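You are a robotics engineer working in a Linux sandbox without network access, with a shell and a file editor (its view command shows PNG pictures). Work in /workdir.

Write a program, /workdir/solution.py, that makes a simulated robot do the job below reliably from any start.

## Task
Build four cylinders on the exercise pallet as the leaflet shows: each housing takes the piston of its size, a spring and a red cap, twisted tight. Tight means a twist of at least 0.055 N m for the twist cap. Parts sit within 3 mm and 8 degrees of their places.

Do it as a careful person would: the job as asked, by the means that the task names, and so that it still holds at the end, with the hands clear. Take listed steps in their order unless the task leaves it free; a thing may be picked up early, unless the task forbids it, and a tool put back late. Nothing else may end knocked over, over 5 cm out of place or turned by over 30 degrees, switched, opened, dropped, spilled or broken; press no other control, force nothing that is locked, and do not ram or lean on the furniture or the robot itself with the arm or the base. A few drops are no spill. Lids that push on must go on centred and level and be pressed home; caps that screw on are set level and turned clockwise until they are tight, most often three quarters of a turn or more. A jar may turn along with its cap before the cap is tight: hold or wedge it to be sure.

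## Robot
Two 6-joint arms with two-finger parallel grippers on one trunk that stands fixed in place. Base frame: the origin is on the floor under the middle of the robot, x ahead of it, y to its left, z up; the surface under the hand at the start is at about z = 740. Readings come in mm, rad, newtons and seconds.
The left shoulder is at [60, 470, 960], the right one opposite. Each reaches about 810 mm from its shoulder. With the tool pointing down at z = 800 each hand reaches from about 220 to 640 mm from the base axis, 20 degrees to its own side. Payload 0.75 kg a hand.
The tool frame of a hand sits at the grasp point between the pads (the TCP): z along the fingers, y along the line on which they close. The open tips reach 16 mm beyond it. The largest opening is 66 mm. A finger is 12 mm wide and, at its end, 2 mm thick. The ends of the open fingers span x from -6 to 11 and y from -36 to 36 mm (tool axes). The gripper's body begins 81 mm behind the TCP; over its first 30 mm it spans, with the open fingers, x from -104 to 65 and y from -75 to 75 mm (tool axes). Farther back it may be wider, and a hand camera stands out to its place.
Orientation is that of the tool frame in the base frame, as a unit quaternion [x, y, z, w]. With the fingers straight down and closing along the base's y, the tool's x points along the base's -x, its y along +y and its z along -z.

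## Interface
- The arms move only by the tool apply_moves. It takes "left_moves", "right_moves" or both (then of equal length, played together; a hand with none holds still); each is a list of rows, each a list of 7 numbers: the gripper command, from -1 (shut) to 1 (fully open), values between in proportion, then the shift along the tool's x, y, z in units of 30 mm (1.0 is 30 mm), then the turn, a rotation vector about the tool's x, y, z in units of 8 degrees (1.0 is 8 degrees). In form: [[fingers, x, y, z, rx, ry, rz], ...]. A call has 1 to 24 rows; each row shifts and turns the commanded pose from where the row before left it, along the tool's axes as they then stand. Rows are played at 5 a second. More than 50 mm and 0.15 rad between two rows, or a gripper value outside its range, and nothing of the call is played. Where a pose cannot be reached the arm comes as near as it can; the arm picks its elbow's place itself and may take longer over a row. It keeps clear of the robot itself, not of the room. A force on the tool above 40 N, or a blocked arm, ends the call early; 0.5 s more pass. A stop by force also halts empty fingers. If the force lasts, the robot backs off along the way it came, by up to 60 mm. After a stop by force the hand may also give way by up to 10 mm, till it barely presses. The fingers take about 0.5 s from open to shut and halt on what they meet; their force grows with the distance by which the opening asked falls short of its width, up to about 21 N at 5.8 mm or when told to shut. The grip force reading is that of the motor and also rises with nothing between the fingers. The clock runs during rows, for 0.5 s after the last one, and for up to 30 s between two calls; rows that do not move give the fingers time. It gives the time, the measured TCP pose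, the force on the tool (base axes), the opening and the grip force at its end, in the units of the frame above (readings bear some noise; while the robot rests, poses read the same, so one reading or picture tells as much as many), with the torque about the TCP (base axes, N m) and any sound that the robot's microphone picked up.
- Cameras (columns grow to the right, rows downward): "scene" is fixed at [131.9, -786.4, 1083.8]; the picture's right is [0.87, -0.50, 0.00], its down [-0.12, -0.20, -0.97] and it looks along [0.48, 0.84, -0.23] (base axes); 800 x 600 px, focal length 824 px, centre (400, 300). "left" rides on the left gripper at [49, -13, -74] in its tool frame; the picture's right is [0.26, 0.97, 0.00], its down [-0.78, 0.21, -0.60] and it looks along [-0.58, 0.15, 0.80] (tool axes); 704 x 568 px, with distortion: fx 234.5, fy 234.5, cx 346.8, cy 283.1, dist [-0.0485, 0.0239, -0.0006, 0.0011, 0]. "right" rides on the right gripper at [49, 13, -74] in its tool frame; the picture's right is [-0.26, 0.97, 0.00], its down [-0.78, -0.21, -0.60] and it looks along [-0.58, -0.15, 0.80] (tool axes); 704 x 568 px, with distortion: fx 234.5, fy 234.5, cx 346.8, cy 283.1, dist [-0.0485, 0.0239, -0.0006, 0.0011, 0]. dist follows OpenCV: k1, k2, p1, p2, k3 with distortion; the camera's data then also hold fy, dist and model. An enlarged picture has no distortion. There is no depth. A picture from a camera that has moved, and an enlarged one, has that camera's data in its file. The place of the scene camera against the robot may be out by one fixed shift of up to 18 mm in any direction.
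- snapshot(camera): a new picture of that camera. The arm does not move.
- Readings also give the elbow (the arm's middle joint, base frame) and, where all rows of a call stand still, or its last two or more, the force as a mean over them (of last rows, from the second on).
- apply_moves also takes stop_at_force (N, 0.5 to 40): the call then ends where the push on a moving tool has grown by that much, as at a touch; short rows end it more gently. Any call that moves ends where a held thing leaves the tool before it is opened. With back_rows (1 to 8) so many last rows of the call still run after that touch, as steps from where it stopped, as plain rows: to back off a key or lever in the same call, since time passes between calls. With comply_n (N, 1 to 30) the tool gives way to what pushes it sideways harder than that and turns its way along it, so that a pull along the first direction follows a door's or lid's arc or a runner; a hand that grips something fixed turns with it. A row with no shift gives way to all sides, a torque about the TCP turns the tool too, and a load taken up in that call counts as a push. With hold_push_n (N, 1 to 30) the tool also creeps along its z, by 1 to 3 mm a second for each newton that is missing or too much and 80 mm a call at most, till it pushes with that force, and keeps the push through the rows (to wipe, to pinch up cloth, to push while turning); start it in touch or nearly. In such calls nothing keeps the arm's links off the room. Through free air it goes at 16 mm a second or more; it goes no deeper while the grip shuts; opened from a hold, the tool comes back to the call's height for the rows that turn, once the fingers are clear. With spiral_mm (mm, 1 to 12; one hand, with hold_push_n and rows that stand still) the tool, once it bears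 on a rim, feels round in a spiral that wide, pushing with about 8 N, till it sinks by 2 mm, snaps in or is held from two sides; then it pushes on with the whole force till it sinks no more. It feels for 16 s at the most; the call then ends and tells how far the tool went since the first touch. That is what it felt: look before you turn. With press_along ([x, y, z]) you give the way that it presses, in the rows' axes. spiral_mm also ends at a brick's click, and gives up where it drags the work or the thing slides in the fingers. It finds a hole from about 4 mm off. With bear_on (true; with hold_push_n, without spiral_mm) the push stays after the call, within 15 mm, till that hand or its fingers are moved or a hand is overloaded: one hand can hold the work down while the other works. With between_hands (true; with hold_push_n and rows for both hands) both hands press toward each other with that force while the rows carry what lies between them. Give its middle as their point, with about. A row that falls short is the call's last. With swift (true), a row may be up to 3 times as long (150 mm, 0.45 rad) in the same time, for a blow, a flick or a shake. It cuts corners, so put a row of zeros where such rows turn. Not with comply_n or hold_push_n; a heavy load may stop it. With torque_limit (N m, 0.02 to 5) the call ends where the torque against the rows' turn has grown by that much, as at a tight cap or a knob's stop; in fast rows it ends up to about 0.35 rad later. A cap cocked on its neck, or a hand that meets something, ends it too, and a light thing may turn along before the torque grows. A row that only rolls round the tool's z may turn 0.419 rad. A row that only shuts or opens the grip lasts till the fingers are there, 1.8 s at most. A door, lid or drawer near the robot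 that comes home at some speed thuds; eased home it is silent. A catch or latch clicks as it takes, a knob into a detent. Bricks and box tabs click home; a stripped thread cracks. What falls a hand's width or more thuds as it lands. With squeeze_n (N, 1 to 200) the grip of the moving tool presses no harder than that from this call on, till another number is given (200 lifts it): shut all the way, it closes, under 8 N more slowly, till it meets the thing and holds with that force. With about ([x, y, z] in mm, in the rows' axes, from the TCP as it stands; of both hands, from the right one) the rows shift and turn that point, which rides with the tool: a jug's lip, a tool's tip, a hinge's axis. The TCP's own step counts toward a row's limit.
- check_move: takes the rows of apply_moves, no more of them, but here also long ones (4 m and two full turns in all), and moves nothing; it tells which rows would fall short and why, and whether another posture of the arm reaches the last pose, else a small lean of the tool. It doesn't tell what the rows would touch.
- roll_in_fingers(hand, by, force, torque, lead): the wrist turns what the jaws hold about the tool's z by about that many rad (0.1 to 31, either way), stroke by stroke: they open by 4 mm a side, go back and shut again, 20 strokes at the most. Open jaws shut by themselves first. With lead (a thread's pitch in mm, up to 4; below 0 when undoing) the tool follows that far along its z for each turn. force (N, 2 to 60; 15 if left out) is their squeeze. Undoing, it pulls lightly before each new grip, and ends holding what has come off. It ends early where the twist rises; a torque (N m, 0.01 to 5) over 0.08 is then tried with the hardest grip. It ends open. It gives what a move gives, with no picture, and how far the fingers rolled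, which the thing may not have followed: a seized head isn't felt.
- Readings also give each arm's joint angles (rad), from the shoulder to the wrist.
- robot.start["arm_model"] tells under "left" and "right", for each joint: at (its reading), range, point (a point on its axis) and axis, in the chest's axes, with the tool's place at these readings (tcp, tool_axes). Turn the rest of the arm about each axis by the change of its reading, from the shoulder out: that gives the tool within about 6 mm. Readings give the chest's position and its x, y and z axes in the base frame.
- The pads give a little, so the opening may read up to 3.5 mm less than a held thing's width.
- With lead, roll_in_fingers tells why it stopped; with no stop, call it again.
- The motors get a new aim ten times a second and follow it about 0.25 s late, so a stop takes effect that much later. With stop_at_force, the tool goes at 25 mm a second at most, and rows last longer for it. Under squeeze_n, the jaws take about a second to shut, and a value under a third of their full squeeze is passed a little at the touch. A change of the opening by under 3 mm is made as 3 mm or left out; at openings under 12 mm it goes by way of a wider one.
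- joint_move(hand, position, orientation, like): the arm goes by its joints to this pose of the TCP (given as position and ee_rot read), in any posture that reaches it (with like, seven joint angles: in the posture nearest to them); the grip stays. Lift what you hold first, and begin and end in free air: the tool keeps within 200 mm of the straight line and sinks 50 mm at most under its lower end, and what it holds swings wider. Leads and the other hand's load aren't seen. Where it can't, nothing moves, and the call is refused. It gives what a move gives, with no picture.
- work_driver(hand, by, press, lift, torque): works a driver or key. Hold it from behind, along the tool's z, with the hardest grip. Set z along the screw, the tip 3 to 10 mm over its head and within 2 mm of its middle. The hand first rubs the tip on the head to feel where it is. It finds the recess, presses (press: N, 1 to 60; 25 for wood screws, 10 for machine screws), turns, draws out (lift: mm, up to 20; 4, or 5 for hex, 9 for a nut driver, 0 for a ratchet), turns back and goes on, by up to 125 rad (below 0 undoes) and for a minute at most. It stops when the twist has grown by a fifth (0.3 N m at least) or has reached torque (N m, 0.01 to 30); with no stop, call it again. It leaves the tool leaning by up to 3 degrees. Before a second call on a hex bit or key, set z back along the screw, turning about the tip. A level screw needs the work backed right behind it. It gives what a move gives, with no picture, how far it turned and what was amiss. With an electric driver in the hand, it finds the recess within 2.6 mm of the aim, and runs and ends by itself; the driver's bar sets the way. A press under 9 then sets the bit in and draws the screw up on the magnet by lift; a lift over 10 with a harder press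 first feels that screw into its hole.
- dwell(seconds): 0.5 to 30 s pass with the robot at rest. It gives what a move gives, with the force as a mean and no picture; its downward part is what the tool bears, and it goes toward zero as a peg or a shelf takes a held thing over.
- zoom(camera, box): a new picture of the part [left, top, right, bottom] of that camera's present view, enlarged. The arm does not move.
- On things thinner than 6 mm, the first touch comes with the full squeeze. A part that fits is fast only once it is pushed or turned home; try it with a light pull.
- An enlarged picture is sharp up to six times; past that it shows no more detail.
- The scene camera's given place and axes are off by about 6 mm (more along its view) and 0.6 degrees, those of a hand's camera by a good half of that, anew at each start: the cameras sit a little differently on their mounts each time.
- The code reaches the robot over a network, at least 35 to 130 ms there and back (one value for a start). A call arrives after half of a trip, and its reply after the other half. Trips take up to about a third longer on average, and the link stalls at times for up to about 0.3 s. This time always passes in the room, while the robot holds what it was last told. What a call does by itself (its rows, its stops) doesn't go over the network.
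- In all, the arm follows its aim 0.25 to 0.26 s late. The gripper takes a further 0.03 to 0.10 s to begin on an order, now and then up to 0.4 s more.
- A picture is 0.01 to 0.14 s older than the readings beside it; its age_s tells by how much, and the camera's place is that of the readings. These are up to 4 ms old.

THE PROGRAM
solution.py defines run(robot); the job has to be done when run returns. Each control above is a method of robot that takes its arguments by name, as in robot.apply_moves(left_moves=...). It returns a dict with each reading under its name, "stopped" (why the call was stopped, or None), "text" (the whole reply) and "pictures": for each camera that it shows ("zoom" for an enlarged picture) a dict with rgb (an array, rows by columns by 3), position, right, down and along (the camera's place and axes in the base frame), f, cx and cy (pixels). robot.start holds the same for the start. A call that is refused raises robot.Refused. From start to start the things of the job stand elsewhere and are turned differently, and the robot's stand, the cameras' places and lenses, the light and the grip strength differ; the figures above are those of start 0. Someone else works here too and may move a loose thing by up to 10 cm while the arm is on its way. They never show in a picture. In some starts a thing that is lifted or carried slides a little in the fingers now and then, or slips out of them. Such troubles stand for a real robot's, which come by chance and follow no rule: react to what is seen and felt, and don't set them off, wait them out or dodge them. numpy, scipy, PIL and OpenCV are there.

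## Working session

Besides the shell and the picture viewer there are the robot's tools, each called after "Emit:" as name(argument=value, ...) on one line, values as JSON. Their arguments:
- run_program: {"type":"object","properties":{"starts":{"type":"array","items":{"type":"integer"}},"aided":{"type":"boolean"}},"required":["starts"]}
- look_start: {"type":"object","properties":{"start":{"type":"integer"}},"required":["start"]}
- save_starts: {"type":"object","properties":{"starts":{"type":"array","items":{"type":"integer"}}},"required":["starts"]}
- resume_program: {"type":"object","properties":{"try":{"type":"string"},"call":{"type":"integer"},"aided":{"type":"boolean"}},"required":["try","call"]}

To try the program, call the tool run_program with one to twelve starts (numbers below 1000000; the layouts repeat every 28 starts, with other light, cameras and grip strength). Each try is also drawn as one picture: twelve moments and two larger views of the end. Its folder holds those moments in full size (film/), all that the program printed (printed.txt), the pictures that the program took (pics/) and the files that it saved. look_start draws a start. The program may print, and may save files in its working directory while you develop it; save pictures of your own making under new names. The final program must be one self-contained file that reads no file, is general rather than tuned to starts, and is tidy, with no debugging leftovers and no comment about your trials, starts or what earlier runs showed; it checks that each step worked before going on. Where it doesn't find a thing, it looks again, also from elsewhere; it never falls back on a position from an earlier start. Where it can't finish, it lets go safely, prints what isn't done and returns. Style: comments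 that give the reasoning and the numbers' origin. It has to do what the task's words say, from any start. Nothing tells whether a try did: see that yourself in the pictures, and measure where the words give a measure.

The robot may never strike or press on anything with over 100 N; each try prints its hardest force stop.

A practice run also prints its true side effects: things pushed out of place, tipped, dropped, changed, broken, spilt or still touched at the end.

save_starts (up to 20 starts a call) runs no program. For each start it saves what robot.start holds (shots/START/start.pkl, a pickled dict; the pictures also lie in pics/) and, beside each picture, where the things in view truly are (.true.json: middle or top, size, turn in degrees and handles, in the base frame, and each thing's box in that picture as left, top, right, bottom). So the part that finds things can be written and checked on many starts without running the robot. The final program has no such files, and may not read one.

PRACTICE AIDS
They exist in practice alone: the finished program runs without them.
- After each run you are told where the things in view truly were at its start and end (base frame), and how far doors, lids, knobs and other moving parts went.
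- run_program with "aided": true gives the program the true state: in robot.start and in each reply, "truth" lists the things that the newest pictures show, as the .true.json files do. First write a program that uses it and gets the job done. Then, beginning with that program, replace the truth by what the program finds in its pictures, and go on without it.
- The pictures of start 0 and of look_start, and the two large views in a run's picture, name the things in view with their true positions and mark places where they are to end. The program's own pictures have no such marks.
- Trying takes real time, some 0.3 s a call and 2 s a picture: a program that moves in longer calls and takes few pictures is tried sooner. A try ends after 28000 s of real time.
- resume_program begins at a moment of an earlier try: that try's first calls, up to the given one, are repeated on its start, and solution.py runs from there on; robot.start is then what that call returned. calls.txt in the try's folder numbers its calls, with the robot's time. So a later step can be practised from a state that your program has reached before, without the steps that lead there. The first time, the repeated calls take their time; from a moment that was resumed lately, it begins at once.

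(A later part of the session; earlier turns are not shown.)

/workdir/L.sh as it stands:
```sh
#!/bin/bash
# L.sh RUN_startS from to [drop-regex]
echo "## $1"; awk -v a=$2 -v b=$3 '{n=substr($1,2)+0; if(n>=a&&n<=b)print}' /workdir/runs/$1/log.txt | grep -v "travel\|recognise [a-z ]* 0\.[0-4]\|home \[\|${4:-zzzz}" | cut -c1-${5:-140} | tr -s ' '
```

```bash
cd /workdir && cat src/d_arm.py; ./L.sh 066_start348 140 270 "lower\|held\|home" 150 | head -90
```

```text
from c_parts import *  # DEV
# ---------------------------------------------------------------- the arms
# Lengths as robot.start["arm_model"] gives them. All six joints are counted
# here alike for both arms: three about z, three about y.

SHOULDER = {"left": np.array([60.0, 470, 960]), "right": np.array([60.0, -470, 960])}
UPPER, FORE, WRIST = np.array([59.55, 0, 300]), 300.0, 199.7
TIP = pose(p=(2.5, 0, 16))  # the hand's frame in the tool's
# The joints' ends, and the ranges for planning: these leave room for corrections,
# and keep the elbow and the wrist from getting straight.
ENDS = np.array([[-3.05, -1.81, 0.22, -3.05, 0.02, -3.05], [3.05, 1.22, 3.1, 3.05, 2.19, 3.05]])
RANGES = np.array([[-2.7, -1.7, 0.48, -2.7, 0.25, -2.7], [2.7, 1.2, 2.95, 2.7, 2.1, 2.7]])
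# A joint moves only once its aim leads it by its band of friction (rad), and
# bears a load by leading further (N m per rad). Both are from the readings.
BAND = np.array([2.0, 17, 10.5, 3.5, 3.5, 3.5]) / 1000
STIFFNESS = np.array([67.0, 235, 270, 15, 122, 10])


def about_y(a):
    return np.array([[np.cos(a), 0, np.sin(a)], [0, 1, 0], [-np.sin(a), 0, np.cos(a)]])


def about_z(a):
    return np.array([[np.cos(a), -np.sin(a), 0], [np.sin(a), np.cos(a), 0], [0, 0, 1]])


def forward(side, q):
    A = about_z(q[0]) @ about_y(q[1])
    B = A @ about_y(q[2])
    R = B @ about_z(q[3]) @ about_y(q[4]) @ about_z(q[5])
    return pose(R, SHOULDER[side] + A @ UPPER + B[:, 2] * FORE + R[:, 2] * WRIST)


def inverse(side, T):
    """The joints for a pose of the tool; out of reach, the elbow is straight."""
    w = T[:3, 3] - T[:3, 2] * WRIST - SHOULDER[side]
    upper, kink = norm(UPPER), np.arctan2(UPPER[0], UPPER[2])
    bend = np.arccos(np.clip((w @ w - upper ** 2 - FORE ** 2) / (2 * upper * FORE), -1, 1))
    az = np.arctan2(w[1], w[0])
    lift = np.arctan2(np.hypot(*w[:2]), w[2]) - np.arctan2(FORE * np.sin(bend), upper + FORE * np.cos(bend))
    M = (about_z(az) @ about_y(lift + bend)).T @ T[:3, :3]
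    return np.array([az, lift - kink, bend + kink, np.arctan2(M[1, 2], M[0, 2]),
                     np.arccos(np.clip(M[2, 2], -1, 1)), np.arctan2(M[2, 1], -M[2, 0])])


def within(q, bounds):
    return (q > bounds[0]).all() and (q < bounds[1]).all()


def leaning(az, lean, roll=0.0):
    """Axes of a hand that points down, leaning toward az, its camera below."""
    return about_z(az) @ about_y(np.pi - lean) @ about_z(roll)


def camera_of(picture):
    axes = np.c_[picture["right"], picture["down"], picture["along"]]
    return pose(Rotation.from_matrix(axes).as_matrix(), picture["position"])


class Mishap(Exception):
    """Something went wrong that another try may mend."""


class Arm:
    def __init__(self, robot, side):
        self.robot, self.side = robot, side
        self.errors = np.zeros(12)  # joint offsets, turn of the camera, shift of the shoulder
        self.read(robot.start)
        self.lens = {k: v for k, v in robot.start["pictures"][side].items() if k != "rgb"}
        self.size = np.array(robot.start["pictures"][side]["rgb"].shape[1::-1], float)
        self.given_mount = inv(self.hand) @ camera_of(self.lens)
        self.aim, self.opening = forward(side, self.q), 66.0
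        self.sag = np.array([0, -0.012, 0, 0, -0.002, 0])  # the middle of each band, learnt as it goes
        self.way = np.zeros(6)  # the way each joint last moved
        self.adrift = False
        self.home = pose(leaning(0, 0), [330, 0.7 * SHOULDER[side][1], 900])
        self.table = np.full(3, 128.0)  # the table's colour in its camera
        self.held = None  # the part in the fingers, its pose in the hand's frame
        self.span = 0.0  # its width between them

    def read(self, reply):
        """The joints are worked out from the tool's pose, which reads finer than they do."""
        R = Rotation.from_quat(reply[self.side + "_ee_rot"]).as_matrix()
        self.q = inverse(self.side, pose(R, reply[self.side + "_position"]))
        self.width = reply[self.side + "_width"]
        self.reply = reply

    def hand_at(self, q, errors=None):
        e = self.errors if errors is None else errors
        return shifted(forward(self.side, q + e[:6]), e[9:]) @ TIP

    def mount(self, errors=None):
        return pose(rot((self.errors if errors is None else errors)[6:9])) @ self.given_mount

    @property
    def hand(self):
        return self.hand_at(self.q)

    @property
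    def load(self):
        """The held part, in the base frame."""
        return Part(self.held.kind, self.hand @ self.held.pose)

    def joints(self, H):
        return inverse(self.side, shifted(H @ inv(TIP), -self.errors[9:])) - self.errors[:6]

    def reaches(self, H):
        return within(self.joints(H), RANGES)

    def bearing(self, p):
        """The azimuth of a point, seen from the shoulder."""
        return np.arctan2(p[1] - SHOULDER[self.side][1], p[0] - SHOULDER[self.side][0])

    def slant(self, p, outward=0.6):
        """A way down to p, per mm of height, on which waist, shoulder and elbow
        all keep moving, so that none rests somewhere within its band."""
        return outward * (level(self.bearing(p)) + level(self.bearing(p) + np.pi / 2) / 3) - UP

    def play(self, aims, **options):
        """Send the tool's commanded pose through these poses, a row to each."""
        poses, rows = [self.aim], []
        for T in aims:
            d, a = apart(poses[-1], T)
            n = int(max(d / 48, a / 0.14)) + 1  # a row's limits are 50 mm and 0.15 rad
            poses += [between(poses[-1], T, (k + 1) / n) for k in range(n)]
        for A, B in zip(poses, poses[1:]):
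            if not within(inverse(self.side, B), ENDS):
                raise Mishap("a joint would come to its end")
            step = inv(A) @ B
            rows.append([float(x) for x in (self.opening / 33 - 1, *step[:3, 3] / 30, *rotvec(step[:3, :3]) / (8 * DEG))])
        for k in range(0, len(rows), 24):
            self.read(self.robot.apply_moves(**{self.side + "_moves": rows[k:k + 24]}, **options))
            self.aim = poses[min(k + 24, len(rows))]
            if self.reply["stopped"]:
                self.halted()
            if "out of reach" in self.reply["text"]:
                self.fall_short()

    def aim_for(self, q):
        return forward(self.side, np.clip(q, ENDS[0] + 0.01, ENDS[1] - 0.01))

    def halted(self):
        """After a stop the commanded pose is the measured one."""
        self.aim, self.way = self.aim_for(self.q), np.zeros(6)
        raise Mishap(self.reply["stopped"])

    def fall_short(self):
        """The robot has then changed its commanded pose, which can only be guessed until anchor sets it."""
        self.aim, self.way, self.adrift = self.aim_for(self.q + self.sag), np.zeros(6), True
        raise Mishap("the arm fell short")

    def anchor(self):
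        """Set the commanded pose outright, in free air. Close to the trunk that is refused, so poses ahead and above are tried too."""
        quaternion = Rotation.from_matrix(self.aim[:3, :3]).as_quat().tolist()
        for aim in [shifted(self.aim, [away, 0, away]) for away in (0, 40, 80)]:
            if self.adrift:
                with suppress(self.robot.Refused):
                    self.read(self.robot.joint_move(hand=self.side, position=aim[:3, 3].tolist(), orientation=quaternion,
                                                    like=self.reply[self.side + "_joint angles"]))
                    self.aim, self.adrift = aim, False
                    if self.reply["stopped"]:
                        self.halted()

    def follow(self, path, first=()):
        """Lead the joints along a path of readings, after playing the aims first."""
        aims, last = [*first], self.q
        for q in path:
            moving = abs(q - last) > 0.0009
            self.way = np.where(moving, np.sign(q - last), self.way)
            last = np.where(moving, q, last)
            aims.append(self.aim_for(q + self.sag + self.way * BAND))
        self.play(aims + aims[-1:])
        d, a = apart(self.hand, self.hand_at(path[-1]))
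        if d > 15 or a > 0.05: note("LAG", self.side, d, a)  # DEV
        if (d > 35 or a > 0.1) and not self.adrift:  # friction makes half of that at the most
            self.fall_short()
        self.sag += 0.15 * np.clip(path[-1] - self.q, -0.02, 0.02)

    def arc(self, q, lift=0.0):
        """Joints on the way to q, easing in and out at 5 rows a second. The
        shoulder rises by lift (rad) first, and comes down last."""
        d, a = apart(self.hand, self.hand_at(q))
        n = int(max(d / 30, a / 0.09, abs(q - self.q).max() / 0.12) + 25 * lift) + 2
        t = np.linspace(0, 1, n + 1)[1:, None]
        along = (1 - np.cos(np.pi * t)) / 2
        if lift:
            along = (1 - np.cos(np.pi * np.clip(1.25 * t - 0.125, 0, 1))) / 2
        return list(self.q + (q - self.q) * along - lift * np.sin(np.pi * t) * np.eye(6)[1])

    def line(self, A, B, step):
        """Joints on the straight way from A to B, step mm apart."""
        d, a = apart(A, B)
        n = int(max(d / step, a / 0.06)) + 1
        return [self.joints(between(A, B, (k + 1) / n)) for k in range(n)]

    def glide(self, H, step=6.0):
        self.follow(self.line(self.hand, H, step))

    def rise(self, height):
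        """Go up, the shoulder first. Its band is the widest: till its aim
        has crossed that, the other joints would only drag the hand sideways."""
        now = inverse(self.side, self.aim)
        self.follow(self.line(shifted(self.hand, 12 * UP), shifted(self.hand, height * UP), 5),
                    [self.aim_for(now - [0, a, 0, 0, 0, 0]) for a in (0.015, 0.03, 0.042, 0.054)])

    @property
    def lag(self):
        """How far the hand is above its command. Each mm that it grows at a touch is about 0.7 N."""
        return self.hand[2, 3] - self.aim[2, 3]

    def shift(self, d, step=3.0):
        """Shift the command alone: the wrist's aims then pick up no noise."""
        n = int(norm(d) / step) + 1
        self.play([shifted(self.aim, np.multiply(d, (k + 1) / n)) for k in range(n)])

    def home_in(self, H, way, bounds, point=(0, 0, 0)):
        """Bring a point of the hand down the way to where H has it. A small correcting step would leave
        some joints stuck and jerk others, so after a miss it backs off and comes
        down again with its command corrected. True once it is within bounds (outward, sideways, up)."""
        def missing():
            return apply(self.hand, point) - apply(H, point)

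        if missing()[2] > 10:
            self.glide(shifted(H, -10 * way))
        for _ in range(7):
            # A good part of each miss is chance, so it is corrected by two thirds.
            end = shifted(self.aim, -missing() * (1 if missing()[2] > 6 else 0.67))
            aims = [shifted(end, -way * h) for h in (14, 10, 6.5, 3.5, 1.2, 0)]
            if missing()[2] > 6:
                aims = aims[2:]
            else:  # each joint's aim has to cross its band before the joint turns back
                now = inverse(self.side, self.aim)
                back = inverse(self.side, aims[0]) - now
                slack = np.clip(4 * back, -2 * BAND, 2 * BAND) - [0, 0.004, 0, 0, 0, 0]
                aims = [forward(self.side, now + slack + back * t) for t in (0.3, 0.7, 1)] + aims
            self.play(aims)
            miss = missing() @ about_z(self.bearing(H[:3, 3]))
            note("    home", miss)  # DEV
            if (abs(miss) < bounds).all():
                return True
        return False

    def bearing_down(self, H, force, onward=None):
        """The aim at which the hand stands at H and presses straight down with
        this force, its joints on the point of moving toward the pose onward."""
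        q = self.joints(H)
        lever = np.array([H[2, 3] - self.hand_at(q + 1e-4 * e)[2, 3] for e in np.eye(6)]) * 10  # in m
        way = 0 if onward is None else np.clip((self.joints(onward) - q) / 0.002, -1, 1)
        return forward(self.side, q + self.sag + way * np.minimum(BAND, 0.008) + force * lever / STIFFNESS)

    def twist(self, p):
        """The torque on the tool about the upright through p, in N m; it includes the joints' friction."""
        lever = ((self.hand @ inv(TIP))[:3, 3] - p) / 1000
        return (self.reply[self.side + "_ft_torque"] + np.cross(lever, self.reply[self.side + "_force"]))[2]

    def fingers(self, opening, squeeze=200):
        self.opening = min(opening, 66.0)
        self.play([self.aim] * 3, squeeze_n=squeeze)

    def look(self, point=None, half=None):
        """A picture; given a point, enlarged to half mm on each side of it."""
        if point is None:
            picture = self.robot.snapshot(camera=self.side)["pictures"][self.side]
        else:
            L = self.lens
            d = apply(inv(self.hand @ self.mount()), point)
            across = unit(np.cross([0, 1, 0], d))
            rim = [d + s * half * v for v in (across, unit(np.cross(d, across))) for s in (1, -1)]
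            K = np.array([[L["f"], 0, L["cx"]], [0, L["fy"], L["cy"]], [0, 0, 1]])
            uv = cv2.projectPoints(np.array(rim), np.zeros(3), np.zeros(3), K, np.array(L["dist"]))[0][:, 0]
            box = self.size * np.clip((np.ptp(uv, axis=0) / self.size).max(), 1 / 6, 0.99)  # sharp up to six times
            corner = np.clip((uv.min(0) + uv.max(0) - box) / 2, 0, self.size - box - 0.01)
            picture = self.robot.zoom(camera=self.side, box=[float(x) for x in (*corner, *corner + box)])["pictures"]["zoom"]
        view = View(picture, self.hand @ self.mount(), self.table)
        view.covers = [(Fingers(self.width), self.hand)]
        return view
## 066_start348
#144 down [0.6 0.1 1.7] spare 1.24 tilt [ 3.6 -0.3]
#147 seated? green housing True 0.74 [ 0.5 -0.5 0.4] tilt 0.07
#147 ===== 1 far left t 239 real 300
#150 recognise brass piston 0.80 [676.3 159.5 744.8] tilt 98.24 low 738.32 out True
#150 grasp left cost 32.09 lean 30.00 pitch 128.24 way [ 0.6 -0.1 -1. ] span 15.60 open 31.60
#152 watch brass piston 0.56 moved [ 1.1 -0.3 -5.5] tilt 114.22 low 732.10
#152 grasp left cost 26.88 lean 30.00 pitch 144.22 way [ 0.6 -0.1 -1. ] span 15.60 open 31.60
#154 watch brass piston 0.65 moved [ 5.4 0.3 -4.3] tilt 124.14 low 733.20
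#154 MISHAP no way to grasp the brass piston
#159 recognise brass piston 0.81 [675.1 160.1 747.6] tilt 101.07 low 741.04 out True
#159 grasp left cost 30.31 lean 30.00 pitch 131.07 way [ 0.6 -0.1 -1. ] span 15.60 open 31.60
#161 watch brass piston 0.55 moved [ 2.1 -1.6 -5.8] tilt 117.11 low 731.31
#161 grasp left cost 26.68 lean 30.00 pitch 147.11 way [ 0.6 -0.1 -1. ] span 15.60 open 31.60
#163 watch brass piston 0.60 moved [ 5.7 -1. -4.6] tilt 119.31 low 734.02
#166 watch brass piston 0.74 moved [ 5.5 0.1 -3.5] tilt 113.46 low 736.40
#167 shut miss [-1.6 -1.8 1.1] w 0.00
#167 MISHAP the fingers did not close on the brass piston
#171 GONE brass piston [669. 160.1 747.8]
#174 recognise brass piston 0.83 [684. 133.1 747.8] tilt 101.32 low 741.25 out True
#174 grasp left cost 40.04 lean 45.00 pitch 112.78 way [ 0.6 -0.1 -1. ] span 25 open 36
#176 watch brass piston 0.74 moved [-0.7 0.7 -0. ] tilt 100.68 low 740.10
#181 watch brass piston 0.68 moved [-0.3 -0.1 -0.6] tilt 100.04 low 739.60
#182 shut miss [ 0.8 0.6 -0.1] w 23.40
#198 recognise red cap 0.85 [ 616.1 -136.7 762.5] tilt 0.36 low 758.43 out True
#205 recognise brass piston 0.75 [692.7 120.9 746.7] tilt 99.34 low 740.37 out True
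#210 recognise brass piston 0.71 [700.6 117.4 731.6] tilt 92.12 low 724.41 out True
#211 GONE brass piston [693. 121.3 746.3]
#216 recognise brass piston 0.70 [694. 121.9 745.4] tilt 98.05 low 738.89 out True
#219 recognise brass piston 0.69 [699.2 118.4 735.6] tilt 95.01 low 728.62 out True
#219 grasp left cost 46.36 lean 45.00 pitch 98.49 way [ 0.6 -0.1 -1. ] span 25 open 36
#221 watch brass piston 0.68 moved [ 0.4 0.3 -0.9] tilt 101.94 low 739.41
#230 watch brass piston 0.56 moved [-1. 0. 0.2] tilt 101.51 low 739.66
#238 watch brass piston 0.56 moved [ 1.6 -0.8 -0.6] tilt 100.46 low 739.28
#246 watch brass piston 0.57 moved [-0.4 0.1 -0. ] tilt 100.34 low 739.26
#246 MISHAP the hand did not get to the brass piston
#251 recognise brass piston 0.68 [699.7 118.1 735.1] tilt 95.07 low 728.28 out True
#254 recognise brass piston 0.70 [700. 117.7 734.8] tilt 94.79 low 727.95 out True
#254 GONE brass piston [692.4 122.1 746.8]
#259 recognise brass piston 0.69 [693.9 121.8 745.6] tilt 98.20 low 739.08 out True
#262 recognise brass piston 0.70 [699.7 117.8 734.9] tilt 94.41 low 728.04 out True
#262 grasp left cost 47.74 lean 45.00 pitch 103.00 way [ 0.3 -0.1 -1. ] span 25 open 32
#265 watch brass piston 0.73 moved [ 0.2 0.6 -0.3] tilt 101.57 low 740.01
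#266 LAG left 3.49 0.11
#266 MISHAP the arm fell short
```

```bash
cd /workdir && cat src/b_vision.py; for s in 341 347 349; do echo "## $s"; grep "twist\|GAIN" runs/066_start$s/log.txt | cut -c1-150; done
```

```text
from a_base import *  # DEV
# ---------------------------------------------------------------- shapes
# A shape tells which of its edges a camera sees: points, tangents, and for
# each the direction in which the picture gets brighter (zero if unknown).


def ring(r, z, bright=0, centre=(0, 0), step=1.5):
    n = max(12, int(2 * np.pi * r / step))
    a = np.arange(n) * 2 * np.pi / n
    out = np.c_[np.cos(a), np.sin(a), np.zeros(n)]
    return np.c_[r * out + [*centre, z], np.cross(UP, out), bright * out]


def stroke(a, b, bright=(0, 0, 0), step=1.5):
    a, b = np.asarray(a, float), np.asarray(b, float)
    n = max(2, int(norm(b - a) / step))
    t = (np.arange(n)[:, None] + 0.5) / n
    return np.c_[a + t * (b - a), np.tile([*unit(b - a), *bright], (n, 1))]


class Turned:
    """A part of revolution, z up from its foot. Blocks are (r0, r1, z0, z1),
    rims (r, z, +1 if brighter outside), walls (r, z0, z1). A small rim gets as
    many points as a large one, since it tells as much."""
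    freedom = 5

    def __init__(self, colour, blocks, rims, walls, step):
        self.colour, self.walls, self.step = colour, walls, step
        self.rims = np.concatenate([ring(*r, step=min(step, r[0] / 7)) for r in rims])
        self.radius = max(b[1] for b in blocks)
        self.height = max(b[3] for b in blocks)
        solid = np.zeros((300, 240), np.uint8)  # 0.1 mm cells, z from -2
        for r0, r1, z0, z1 in blocks:
            solid[round(z0 * 10) + 20:round(z1 * 10) + 21, round(r0 * 10):round(r1 * 10) + 1] = 1
        self.solid = cv2.erode(solid, np.ones((5, 5), np.uint8))

    def hides(self, P, eye):
        d = unit(eye - P)
        mid = (([0, 0, self.height / 2] - P) * d).sum(1)
        reach = np.hypot(self.radius, self.height / 2)
        hidden = norm(P + d * np.maximum(mid, 0)[:, None] - [0, 0, self.height / 2], axis=1) < reach
        t = np.maximum(mid[hidden, None] + np.arange(-reach, reach, 0.7), 0.5)
        X = P[hidden, None] + d[hidden, None] * t[..., None]
        i = np.clip(X[..., 2] * 10 + 20.5, 0, 299).astype(int)
        j = np.minimum(np.hypot(X[..., 0], X[..., 1]) * 10 + 0.5, 239).astype(int)
        hidden[hidden] = self.solid[i, j].any(1)
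        return hidden

    def edges(self, eye):
        E = [self.rims]
        for (r, z0, z1), s in itertools.product(self.walls, (1, -1)):
            a = np.arctan2(eye[1], eye[0]) + s * np.arccos(min(1, r / np.hypot(*eye[:2])))
            E.append(stroke(r * level(a) + z0 * UP, r * level(a) + z1 * UP, step=self.step))
        E = np.concatenate(E)
        return E[~self.hides(E[:, :3], eye)]


class Convex:
    """A convex solid that may stand in the line of sight."""

    def __init__(self, corners):
        self.corners = np.array(corners, float)
        self.faces = np.unique(ConvexHull(self.corners).equations.round(6), axis=0)

    def hides(self, P, eye):
        a = P @ self.faces[:, :3].T + self.faces[:, 3]
        b = self.faces[:, :3] @ eye + self.faces[:, 3]
        t = a / np.where(a == b, 1e-9, a - b)
        enter = np.where(a > 0, t, 0).max(1)
        leave = np.where(b > 0, t, 1).min(1)
        return (enter < leave) & ~((a > 0) & (b > 0)).any(1)


def finger_corners(side, width, length):
    """The hand's frame has the tool's axes and its origin midway between the
    fingertips. A fingertip is 10 x 1.5 mm; the slopes of its four faces were
    measured in the hand cameras' pictures."""
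    return [[x, side * (width / 2 + y), -d] for d in (0, length)
            for x in (-5.05 - 0.343 * d, 5.05 + 0.193 * d)
            for y in (0.14 + 0.093 * d, 1.68 + 0.463 * d)]


class Fingers:
    freedom, colour = 3, None

    def __init__(self, width):
        self.width = width
        self.solids = []
        for s in (1, -1):
            self.solids.append(Convex(finger_corners(s, width, 60)))
            self.solids.append(Convex([[x, s * (width / 2 + y), z] for x, z in
                                       ((-22, -46), (14, -46), (-32, -62), (25, -58), (-32, -100), (25, -100))
                                       for y in (7, 28)]))

    def hides(self, P, eye):
        return np.any([c.hides(P, eye) for c in self.solids], 0)

    def edges(self, eye):
        E = []
        for s in (1, -1):
            C = np.array(finger_corners(s, self.width, 25))
            ray = C - eye
            side = np.cross(ray.mean(0), [0, 1, 0])
            flat = np.c_[ray[:, 1], ray @ unit(side)] / (ray @ unit(ray.mean(0)))[:, None]
            hull = ConvexHull(flat).vertices
            for i, j in zip(hull, np.roll(hull, 1)):
                if min(i, j) < 4:  # corners 4 to 7 are only where the model ends
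                    out = unit(np.cross(ray[i], ray[j]))
                    E.append(stroke(C[i], C[j], out * np.sign(out @ (C[i] - C.mean(0))), 0.8))
        return np.concatenate(E)


class Coil:
    """The spring: black wire, so both of its outlines are dark inside."""
    freedom, colour = 6, None
    radius, height, wire = 7.0, 17.45, 0.45

    def __init__(self):
        turn = np.linspace(0, 5.47, 490)
        z = np.interp(turn, [0, 0.72, 4.75, 5.47], [0.45, 1.03, 16.42, 17.0])  # its ends are wound close
        self.line = np.c_[6.55 * np.cos(2 * np.pi * turn), 6.55 * np.sin(2 * np.pi * turn), z]
        self.along = unit(np.gradient(self.line, axis=0))

    def hides(self, P, eye):
        return np.zeros(len(P), bool)

    def edges(self, eye):
        """Only where the ground shows beside the wire; turns that overlap in the picture have no edge between them."""
        line, along = self.line[::3], self.along[::3]
        out = unit(np.cross(along, line - eye))
        E = np.concatenate([np.c_[line + s * self.wire * out, along, s * out] for s in (1, -1)])
        nearest = (unit(E[:, :3] + 0.2 * E[:, 6:] - eye) @ unit(self.line - eye).T).max(1)
        return E[np.sqrt(2 - 2 * np.minimum(nearest, 1)) * norm(E[:, :3] - eye, axis=1) > self.wire + 0.08]


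# ---------------------------------------------------------------- pictures


def colours(rgb, table, s=1.0):
    """Which pixels have which colour. Each is taken relative to the bare table,
    which cancels the camera's cast; the bounds lie in the gaps between the
    clusters that the things form in log(red/green) and log(blue/green).
    A strictness s below 1 lets in highlights and reflections too."""
    red, green, blue = np.moveaxis(np.log((rgb + 6.0) / (table + 6.0)), -1, 0)
    a, b, light = (red - green) / s, (blue - green) / s, (red + green + blue) / 3
    return {"green": (a < -0.3) & (b < -0.1), "blue": b > 0.38, "red": a > 0.85,
            "yellow": (b < -0.6) & (a > 0.1), "brass": (b < -0.48) & (a > 0.1),
            "silver": (abs(a - 0.19 / s) < 0.12 / s ** 2) & (abs(b - 0.07 / s) < 0.13 / s ** 2) & (light > -0.6 / s),
            "table": (np.hypot(a, b) < 0.14) & (light > -0.9), "light": light}


class View:
    """A picture, with its camera's pose (right, down, along as x, y, z) and the
    colour that this camera gives the table."""

    def __init__(self, picture, camera, table):
        self.rgb, self.camera, self.table = picture["rgb"], camera, table
        self.f = picture["f"]
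        self.centre = np.array([picture["cx"], picture["cy"]]) - 0.5
        if np.any(picture.get("dist", 0)):
            K = np.array([[self.f, 0, self.centre[0]], [0, picture["fy"], self.centre[1]], [0, 0, 1]])
            flat = K.copy()
            flat[1, 1] = self.f
            self.rgb = cv2.undistort(self.rgb, K, np.array(picture["dist"]), None, flat)
        # The square root evens out the grain between dark and bright parts.
        self.root = np.sqrt(self.rgb.astype(np.float32) + 8)
        self.smooth = cv2.GaussianBlur(self.root, (0, 0), 0.8)
        self.covers = []  # (shape, pose) of things that may stand in the way
        self.maps = {}

    @property
    def eye(self):
        return self.camera[:3, 3]

    def pixel(self, P):
        d = (P - self.eye) @ self.camera[:3, :3]
        return self.centre + self.f * d[..., :2] / np.maximum(d[..., 2:], 1.0)

    def ray(self, uv):
        xy = (np.asarray(uv, float) - self.centre) / self.f
        return np.concatenate([xy, np.ones_like(xy[..., :1])], -1) @ self.camera[:3, :3].T

    def depth(self, p):
        return (p - self.eye) @ self.camera[:3, 2]

    def sample(self, image, uv):
        uv = uv.astype(np.float32)
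        return cv2.remap(image, uv[..., 0], uv[..., 1], cv2.INTER_LINEAR, borderMode=cv2.BORDER_REPLICATE)

    def shows(self, P):
        uv = self.pixel(P)
        seen = (uv > 3).all(1) & (uv < np.array(self.rgb.shape[1::-1]) - 4).all(1) & (self.depth(P) > 15)
        for shape, T in self.covers:
            if seen.any():
                back = inv(T)
                seen[seen] = ~shape.hides(apply(back, P[seen]), apply(back, self.eye))
        return seen

    def outline(self, shape, T, every=1):
        """The visible edges: points, pixels, normals and signs of contrast."""
        E = shape.edges(apply(inv(T), self.eye))[::every]
        P = apply(T, E[:, :3])
        seen = self.shows(P)
        E, P = E[seen], P[seen]
        uv = self.pixel(P)
        t = unit(self.pixel(P + 0.05 * E[:, 3:6] @ T[:3, :3].T) - uv)
        n = np.c_[-t[:, 1], t[:, 0]]
        sign = np.sign(((self.pixel(P + 0.05 * E[:, 6:] @ T[:3, :3].T) - uv) * n).sum(1))
        return P, uv, n, sign

    def beside(self, colour):
        """1 within 3 pixels of this colour, else 0: only there can a part's edge be."""
        if colour not in self.maps:
            mask = np.ones(self.rgb.shape[:2], np.uint8)
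            if colour:
                mask &= colours(self.smooth ** 2 - 8, self.table, 0.45)[colour]
            self.maps[colour] = cv2.dilate(cv2.medianBlur(mask, 3), np.ones((7, 7), np.uint8)).astype(np.float32)
        return self.maps[colour]

    def edge_maps(self, scale, pad, colour):
        """How well an edge fits at each pixel of the shrunk picture: 16
        directions of rising brightness, then 8 of any change of colour."""
        if (scale, pad, colour) not in self.maps:
            im = cv2.resize(self.root, None, fx=scale, fy=scale, interpolation=cv2.INTER_AREA)
            im = cv2.GaussianBlur(im, (0, 0), 0.6)
            gx, gy = (cv2.Sobel(im, cv2.CV_32F, *k, scale=0.125) for k in ((1, 0), (0, 1)))
            whole = (gx ** 2 + gy ** 2).mean(2) + 1e-6
            full = 255 * (cv2.resize(self.beside(colour), im.shape[1::-1], interpolation=cv2.INTER_AREA) > 0.3)
            maps = []
            for k in range(24):
                g = gx * np.cos(k * np.pi / 8) + gy * np.sin(k * np.pi / 8)
                g = np.maximum(g.mean(2), 0) ** 2 if k < 16 else (g ** 2).mean(2)
                m = (full * g / (g + 0.04) * (g / whole) ** 3).astype(np.uint8)
                m = cv2.blur(cv2.dilate(m, np.ones((2, 2), np.uint8), anchor=(0, 0)), (2, 2))
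                maps.append(np.pad(m, pad))
            self.maps[scale, pad, colour] = np.array(maps)
        return self.maps[scale, pad, colour]

    def search(self, shape, guesses, reach, grain, keep=6):
        """Slide each guessed pose over the picture by up to reach mm, in steps
        of about grain mm; the best (score, pose) pairs."""
        per_mm = self.f / max(self.depth(guesses[0][:3, 3]), 30)
        scale = min(1.0, round(1 / (grain * per_mm), 2))
        r = int(reach * per_mm * scale) + 1
        windows = sliding_window_view(self.edge_maps(scale, r + 1, shape.colour), (2 * r + 1,) * 2, (1, 2))
        found = []
        for T in guesses:
            P, uv, n, sign = self.outline(shape, T, 2)
            if len(P) < 15:
                continue
            way = np.round(np.arctan2(n[:, 1], n[:, 0]) / (np.pi / 8)).astype(int)
            way = np.where(sign == 0, 16 + way % 8, (way + 8 * (sign < 0)) % 16)
            u, v = np.round((uv + 0.5) * scale + 0.5).astype(int).T
            score = windows[way, v, u].sum(0, dtype=np.uint32)
            dv, du = np.unravel_index(score.argmax(), score.shape)
            mid = P.mean(0)
            now, then = self.ray(self.pixel(mid)), self.ray(self.pixel(mid) + np.array([du - r, dv - r]) / scale)
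            found.append((score.max() / 255 / (len(P) + 10), shifted(T, (then - now) * self.depth(mid))))
        return sorted(found, key=SCORE, reverse=True)[:keep]

    def refine(self, shape, T, spans=(8, 5, 3, 2), freedom=None):
        """Pull the shape's edges onto the picture's, looking ever fewer pixels
        to each side. Gives the share of its edges that were found, and the pose."""
        free = freedom or shape.freedom
        score = 0.0
        for span in spans:
            P, uv, n, sign = self.outline(shape, T)
            if len(P) < 15:
                return 0.0, T
            o = np.arange(-1.5 * span - 1, 1.5 * span + 1.1, 0.5)
            line = uv[:, None] + n[:, None] * o[:, None]
            along = np.c_[n[:, 1], -n[:, 0]][:, None]
            profile = sum(self.sample(self.smooth, line + k * along) for k in (-1.5, 0, 1.5)) / 3
            step = profile[:, 2:] - profile[:, :-2]
            g = np.where(sign[:, None] == 0, np.sqrt((step ** 2).mean(2)), sign[:, None] * step.mean(2))
            before, here, after = g[:, :-2], g[:, 1:-1], g[:, 2:]
            peak = np.maximum(here - 0.04, 0) ** 2 * (here > before) * (here >= after)
            strength = peak / (peak + 0.1 ** 2) * self.sample(self.beside(shape.colour), line[:, 2:-2])
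            place = o[2:-2] + np.clip(0.25 * (before - after) / np.minimum(before - 2 * here + after, -1e-6), -0.25, 0.25)
            J = np.stack([((self.pixel(P + 0.01 * d) - uv) * n).sum(1) * 100 for d in np.eye(3)], 1)
            mid = P.mean(0)
            J = np.c_[J, np.cross(P - mid, J) @ T[:3, :3]][:, :free]
            if free == 5:  # a part of revolution must tip about a point of its axis
                mid = T[:3, 3] + T[:3, 2] * ((mid - T[:3, 3]) @ T[:3, 2])
                J[:, 3:] = (np.cross(P - mid, J[:, :3]) @ T[:3, :3])[:, :2]
            x, rows = np.zeros(free), np.arange(len(P))
            for _ in range(6):
                miss = place - (J @ x)[:, None]
                weight = strength * np.exp(-0.5 * (miss / (0.55 * span)) ** 2)
                best = weight.argmax(1)
                w, miss = weight[rows, best], miss[rows, best]
                x += np.linalg.solve((J.T * w) @ J + np.diag([0.05] * 3 + [10.0] * 3)[:free, :free], (J.T * w) @ miss)
            x = np.r_[x, np.zeros(6 - free)]
            T = shifted(turned(T, rot(T[:3, :3] @ x[3:]), mid), x[:3])
            score = w.sum() / (len(w) + 10)
            self.last = P, uv, n, miss, w  # DEV
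        return score, T

    def find(self, shape, guesses, reach, grain, keep=6, freedom=None):
        """The best (score, pose) near these guesses. A wide pull can lead edges that lie
        close together astray, so the best slides are also tried with a narrow one."""
        slid = [T for _, T in self.search(shape, guesses, reach, grain, keep)]
        rough = sorted((self.refine(shape, T, (10, 7, 4), freedom) for T in slid), key=SCORE, reverse=True)
        fine = [self.refine(shape, T, (4, 3, 2), freedom) for _, T in rough[:3]]
        fine += [self.refine(shape, T, (2, 2, 2), freedom) for T in slid[:3]]
        return max(fine, key=SCORE, default=(0.0, guesses[0]))

    def at_depths(self, guesses, mid, steps):
        """The guesses moved along the line of sight by these many mm."""
        return [shifted(T, d * unit(apply(T, mid) - self.eye)) for T in guesses for d in steps]
## 341
#503   twist left lean 25.00 F [ 6.7 -4.3 25.1] [3.5]
#512   twist left lean 25.00 F [ 2.3 -1.8 25.2] [ 3.5 10.6]
#520   twist left lean 25.00 F [ 2.1 -1.6 25.6] [ 3.5 10.6 10.7]
#522  GAIN 7.12 3
#556   twist left lean 35.00 F [ 6.4 -6.  24.1] [3.6]
#566   twist left lean 35.00 F [ 2.2 -2.3 24.9] [ 3.6 15.2]
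#574   twist left lean 35.00 F [ 3.6 -2.5 25.9] [ 3.6 15.2 11.5]
#576  GAIN 7.91 3
#618   twist right lean 45.00 F [ 5.1  6.2 23.6] [10.4]
#627   twist right lean 45.00 F [ 3.7  3.9 25.1] [10.4 18. ]
#635   twist right lean 45.00 F [ 4.   3.3 24. ] [10.4 18.  21.1]
#637  GAIN 7.54 3
#677   twist right lean 30.00 F [ 5.3  7.4 22.7] [9.8]
#686   twist right lean 30.00 F [ 0.1  0.8 25. ] [ 9.8 10.1]
#695   twist right lean 30.00 F [ 2.7  2.8 25.9] [ 9.8 10.1 15.6]
#705   twist right lean 30.00 F [ 1.   0.9 24.7] [ 9.8 10.1 15.6  7.5]
#715   twist right lean 30.00 F [ 2.9  2.5 23.6] [ 9.8 10.1 15.6  7.5 17.1]
#723   twist right lean 30.00 F [ 1.9  3.9 24.9] [ 9.8 10.1 15.6  7.5 17.1 13.2]
#726  GAIN 5.80 6
## 347
#561   twist left lean 30.00 F [ 5.6 -4.5 22.8] [2.4]
#570   twist left lean 30.00 F [ 2.5 -3.  24. ] [ 2.4 16.2]
#578   twist left lean 30.00 F [ 3.4 -2.9 25. ] [ 2.4 16.2 15.1]
#580  GAIN 12.66 3
#611   twist right lean 45.00 F [ 5.4  3.8 24.2] [9.7]
#620   twist right lean 45.00 F [ 3.1  2.4 24.9] [ 9.7 13.1]
#629   twist right lean 45.00 F [ 4.8  1.9 24.3] [ 9.7 13.1 13.5]
#638   twist right lean 45.00 F [ 3.7  3.2 24.5] [ 9.7 13.1 13.5  9.9]
#647   twist right lean 45.00 F [ 4.   2.1 25.5] [ 9.7 13.1 13.5  9.9 18.7]
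#656   twist right lean 45.00 F [ 3.4  2.1 24.8] [ 9.7 13.1 13.5  9.9 18.7 13.9]
#659  GAIN 4.22 6
#691   twist right lean 35.00 F [ 3.1  3.4 23.7] [2.2]
#700   twist right lean 35.00 F [ 2.8  2.7 23.2] [ 2.2 14.2]
#708   twist right lean 35.00 F [ 2.7  2.6 24.7] [ 2.2 14.2  9.6]
#710  GAIN 7.41 3
#742   twist right lean 20.00 F [ 4.9  6.4 23. ] [-1.9]
#751   twist right lean 20.00 F [ 2.8  2.2 24.8] [-1.9 13.1]
#759   twist right lean 20.00 F [ 2.   3.5 24.9] [-1.9 13.1 12.6]
#761  GAIN 14.51 3
## 349
#572   twist left lean 30.00 F [ 4.2 -3.9 25.1] [11.8]
#581   twist left lean 30.00 F [ 4.4 -3.4 24. ] [11.8  7.9]
#590   twist left lean 30.00 F [ 2.8 -2.9 25.3] [11.8  7.9 16.2]
#598   twist left lean 30.00 F [ 2.6 -2.9 25.3] [11.8  7.9 16.2 16.7]
#600  GAIN 8.34 4
#632   twist right lean 45.00 F [ 6.3  4.4 24.4] [15.]
#641   twist right lean 45.00 F [ 7.   4.9 24.1] [15.  17.2]
#650   twist right lean 45.00 F [ 4.2  2.2 24.9] [15.  17.2 18.2]
#659   twist right lean 45.00 F [ 3.7  2.4 25.1] [15.  17.2 18.2 14.8]
#668   twist right lean 45.00 F [ 4.3  2.3 24.9] [15.  17.2 18.2 14.8 15.1]
#677   twist right lean 45.00 F [ 1.8  0.9 25.7] [15.  17.2 18.2 14.8 15.1 20.1]
#680  GAIN 3.23 6
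#712   twist right lean 35.00 F [ 3.1  4.  23.8] [1.3]
#721   twist right lean 35.00 F [ 4.5  5.9 24.1] [1.3 9.7]
#729   twist right lean 35.00 F [ 4.   5.4 23.8] [ 1.3  9.7 12. ]
#731  GAIN 8.37 3
#761   twist right lean 25.00 F [ 4.9  5.2 23.4] [2.3]
#771   twist right lean 25.00 F [ 1.6  1.6 24.9] [ 2.3 16.6]
#779   twist right lean 25.00 F [ 1.5  2.4 25.4] [ 2.3 16.6 19. ]
#781  GAIN 14.34 3
```

```bash
cd /workdir && for s in 316 317 318; do echo "## $s"; grep "twist\|GAIN\|TRUE" runs/064_start$s/log.txt | sed -e 's/.*TRUE.*yaw/   yaw/' -e 's/F \[[^]]*\]//' | cut -c1-100 | tr '\n' ' ' | sed -e 's/GAIN\([^#]*\)#/GAIN\1\n#/g' | tr -s ' '; echo; done
```

```text
## 316
 yaw 115 REL 227 yaw 115 REL 227 yaw 115 REL 227 #522 twist left lean 30.00 [4.4] yaw 113 REL 183 #532 twist left lean 30.00 [ 4.4 17.4] yaw 112 REL 182 #540 twist left lean 30.00 [ 4.4 17.4 14.1] #542 GAIN 9.68 3 yaw 111 REL 182 yaw 143 REL 134 yaw 143 REL 134 yaw 145 REL 136 
#579 twist right lean 45.00 [6.2] yaw 144 REL 94 #589 twist right lean 45.00 [ 6.2 11.8] yaw 135 REL 90 #598 twist right lean 45.00 [ 6.2 11.8 15.7] yaw 133 REL 91 #606 twist right lean 45.00 [ 6.2 11.8 15.7 15.9] #608 GAIN 9.49 4 yaw 132 REL 91 yaw 124 REL 204 yaw 124 REL 204 yaw 125 REL 201 
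#641 twist right lean 35.00 [1.8] yaw 124 REL 157 #653 twist right lean 35.00 [1.8 9.9] yaw 123 REL 156 #662 twist right lean 35.00 [ 1.8 9.9 13.1] #664 GAIN 8.02 3 yaw 121 REL 157 yaw -159 REL 178 yaw -159 REL 178 yaw -159 REL 178 
#694 twist right lean 25.00 [-0.2] yaw -161 REL 134 #703 twist right lean 25.00 [-0.2 12. ] yaw -161 REL 132 #712 twist right lean 25.00 [-0.2 12. 12.7] #714 GAIN 12.25 3 yaw -162 REL 132 
## 317
 yaw -17 REL 296 yaw -17 REL 296 yaw -17 REL 296 #512 twist left lean 30.00 [6.3] yaw -19 REL 251 #521 twist left lean 30.00 [ 6.3 16.2] yaw -20 REL 251 #529 twist left lean 30.00 [ 6.3 16.2 22.7] #531 GAIN 10.00 3 yaw -22 REL 251 yaw -57 REL 45 yaw -57 REL 45 yaw -57 REL 45 
#563 twist right lean 40.00 [13.8] yaw -59 REL 3 #574 twist right lean 40.00 [13.8 14. ] yaw -73 REL 346 #584 twist right lean 40.00 [13.8 14. 21. ] yaw -74 REL 346 #592 twist right lean 40.00 [13.8 14. 21. 19.9] #594 GAIN 6.07 4 yaw -75 REL 345 yaw 141 REL 230 yaw 145 REL 232 yaw 145 REL 232 
#624 twist right lean 35.00 [4.1] yaw 143 REL 189 #633 twist right lean 35.00 [ 4.1 17.8] yaw 142 REL 185 #642 twist right lean 35.00 [ 4.1 17.8 20.4] #644 GAIN 13.68 3 yaw 140 REL 185 yaw 154 REL 223 yaw 154 REL 222 yaw 150 REL 223 
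#675 twist right lean 20.00 [-0.4] yaw 149 REL 177 #685 twist right lean 20.00 [-0.4 11.4] yaw 146 REL 178 #693 twist right lean 20.00 [-0.4 11.4 9.4] #695 GAIN 9.79 3 yaw 145 REL 178 
## 318
 yaw 158 REL 133 yaw 158 REL 132 yaw 158 REL 132 #458 twist left lean 30.00 [0.2] yaw 156 REL 87 #467 twist left lean 30.00 [ 0.2 12.9] yaw 154 REL 88 #475 twist left lean 30.00 [ 0.2 12.9 15.7] #477 GAIN 12.68 3 yaw 153 REL 87 yaw 104 REL 234 yaw 104 REL 234 yaw 104 REL 234 yaw 104 REL 233 
#515 twist right lean 45.00 [10.3] yaw 102 REL 190 #525 twist right lean 45.00 [10.3 20. ] yaw 101 REL 190 #533 twist right lean 45.00 [10.3 20. 23. ] #535 GAIN 9.65 3 yaw 99 REL 190 yaw -4 REL 17 yaw -4 REL 17 yaw -4 REL 17 
#567 twist right lean 35.00 [2.6] yaw -5 REL 333 #576 twist right lean 35.00 [ 2.6 14.9] yaw -6 REL 332 #584 twist right lean 35.00 [ 2.6 14.9 15.3] #586 GAIN 12.29 3 yaw -7 REL 332 yaw 38 REL 341 yaw 37 REL 342 yaw 37 REL 342 
#616 twist right lean 20.00 [3.9] yaw 36 REL 296 #626 twist right lean 20.00 [ 3.9 16.7] yaw 34 REL 296 #634 twist right lean 20.00 [ 3.9 16.7 18. ] #636 GAIN 12.76 3 yaw 32 REL 296 
```

```bash
cd /workdir && python3 mk.py 500 066_start348:150 066_start348:152 066_start348:154 066_start348:161 066_start348:166 066_start348:181 && ls runs/066_start348 | head -0; cat mk.py
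```

```text
import cv2,numpy as np,sys,glob
ims=[]; W=int(sys.argv[1]); C=1600//W
for a in sys.argv[2:]:
    r,n=a.split(':'); f=glob.glob('runs/%s*/x%04d_*.jpg'%(r,int(n)))[0]
    im=cv2.imread(f); im=(255*(im/255.)**.7).astype(np.uint8); im=cv2.resize(im,(W,W*568//704),interpolation=cv2.INTER_AREA); cv2.putText(im,r[-3:]+f.split('/')[-1][1:-4],(5,18),0,.55,(255,255,255),2); ims.append(im)
while len(ims)%C and len(ims)>C: ims.append(0*ims[0])
cv2.imwrite('v/m.png',np.vstack([np.hstack(ims[i:i+C]) for i in range(0,len(ims),C)]))
```

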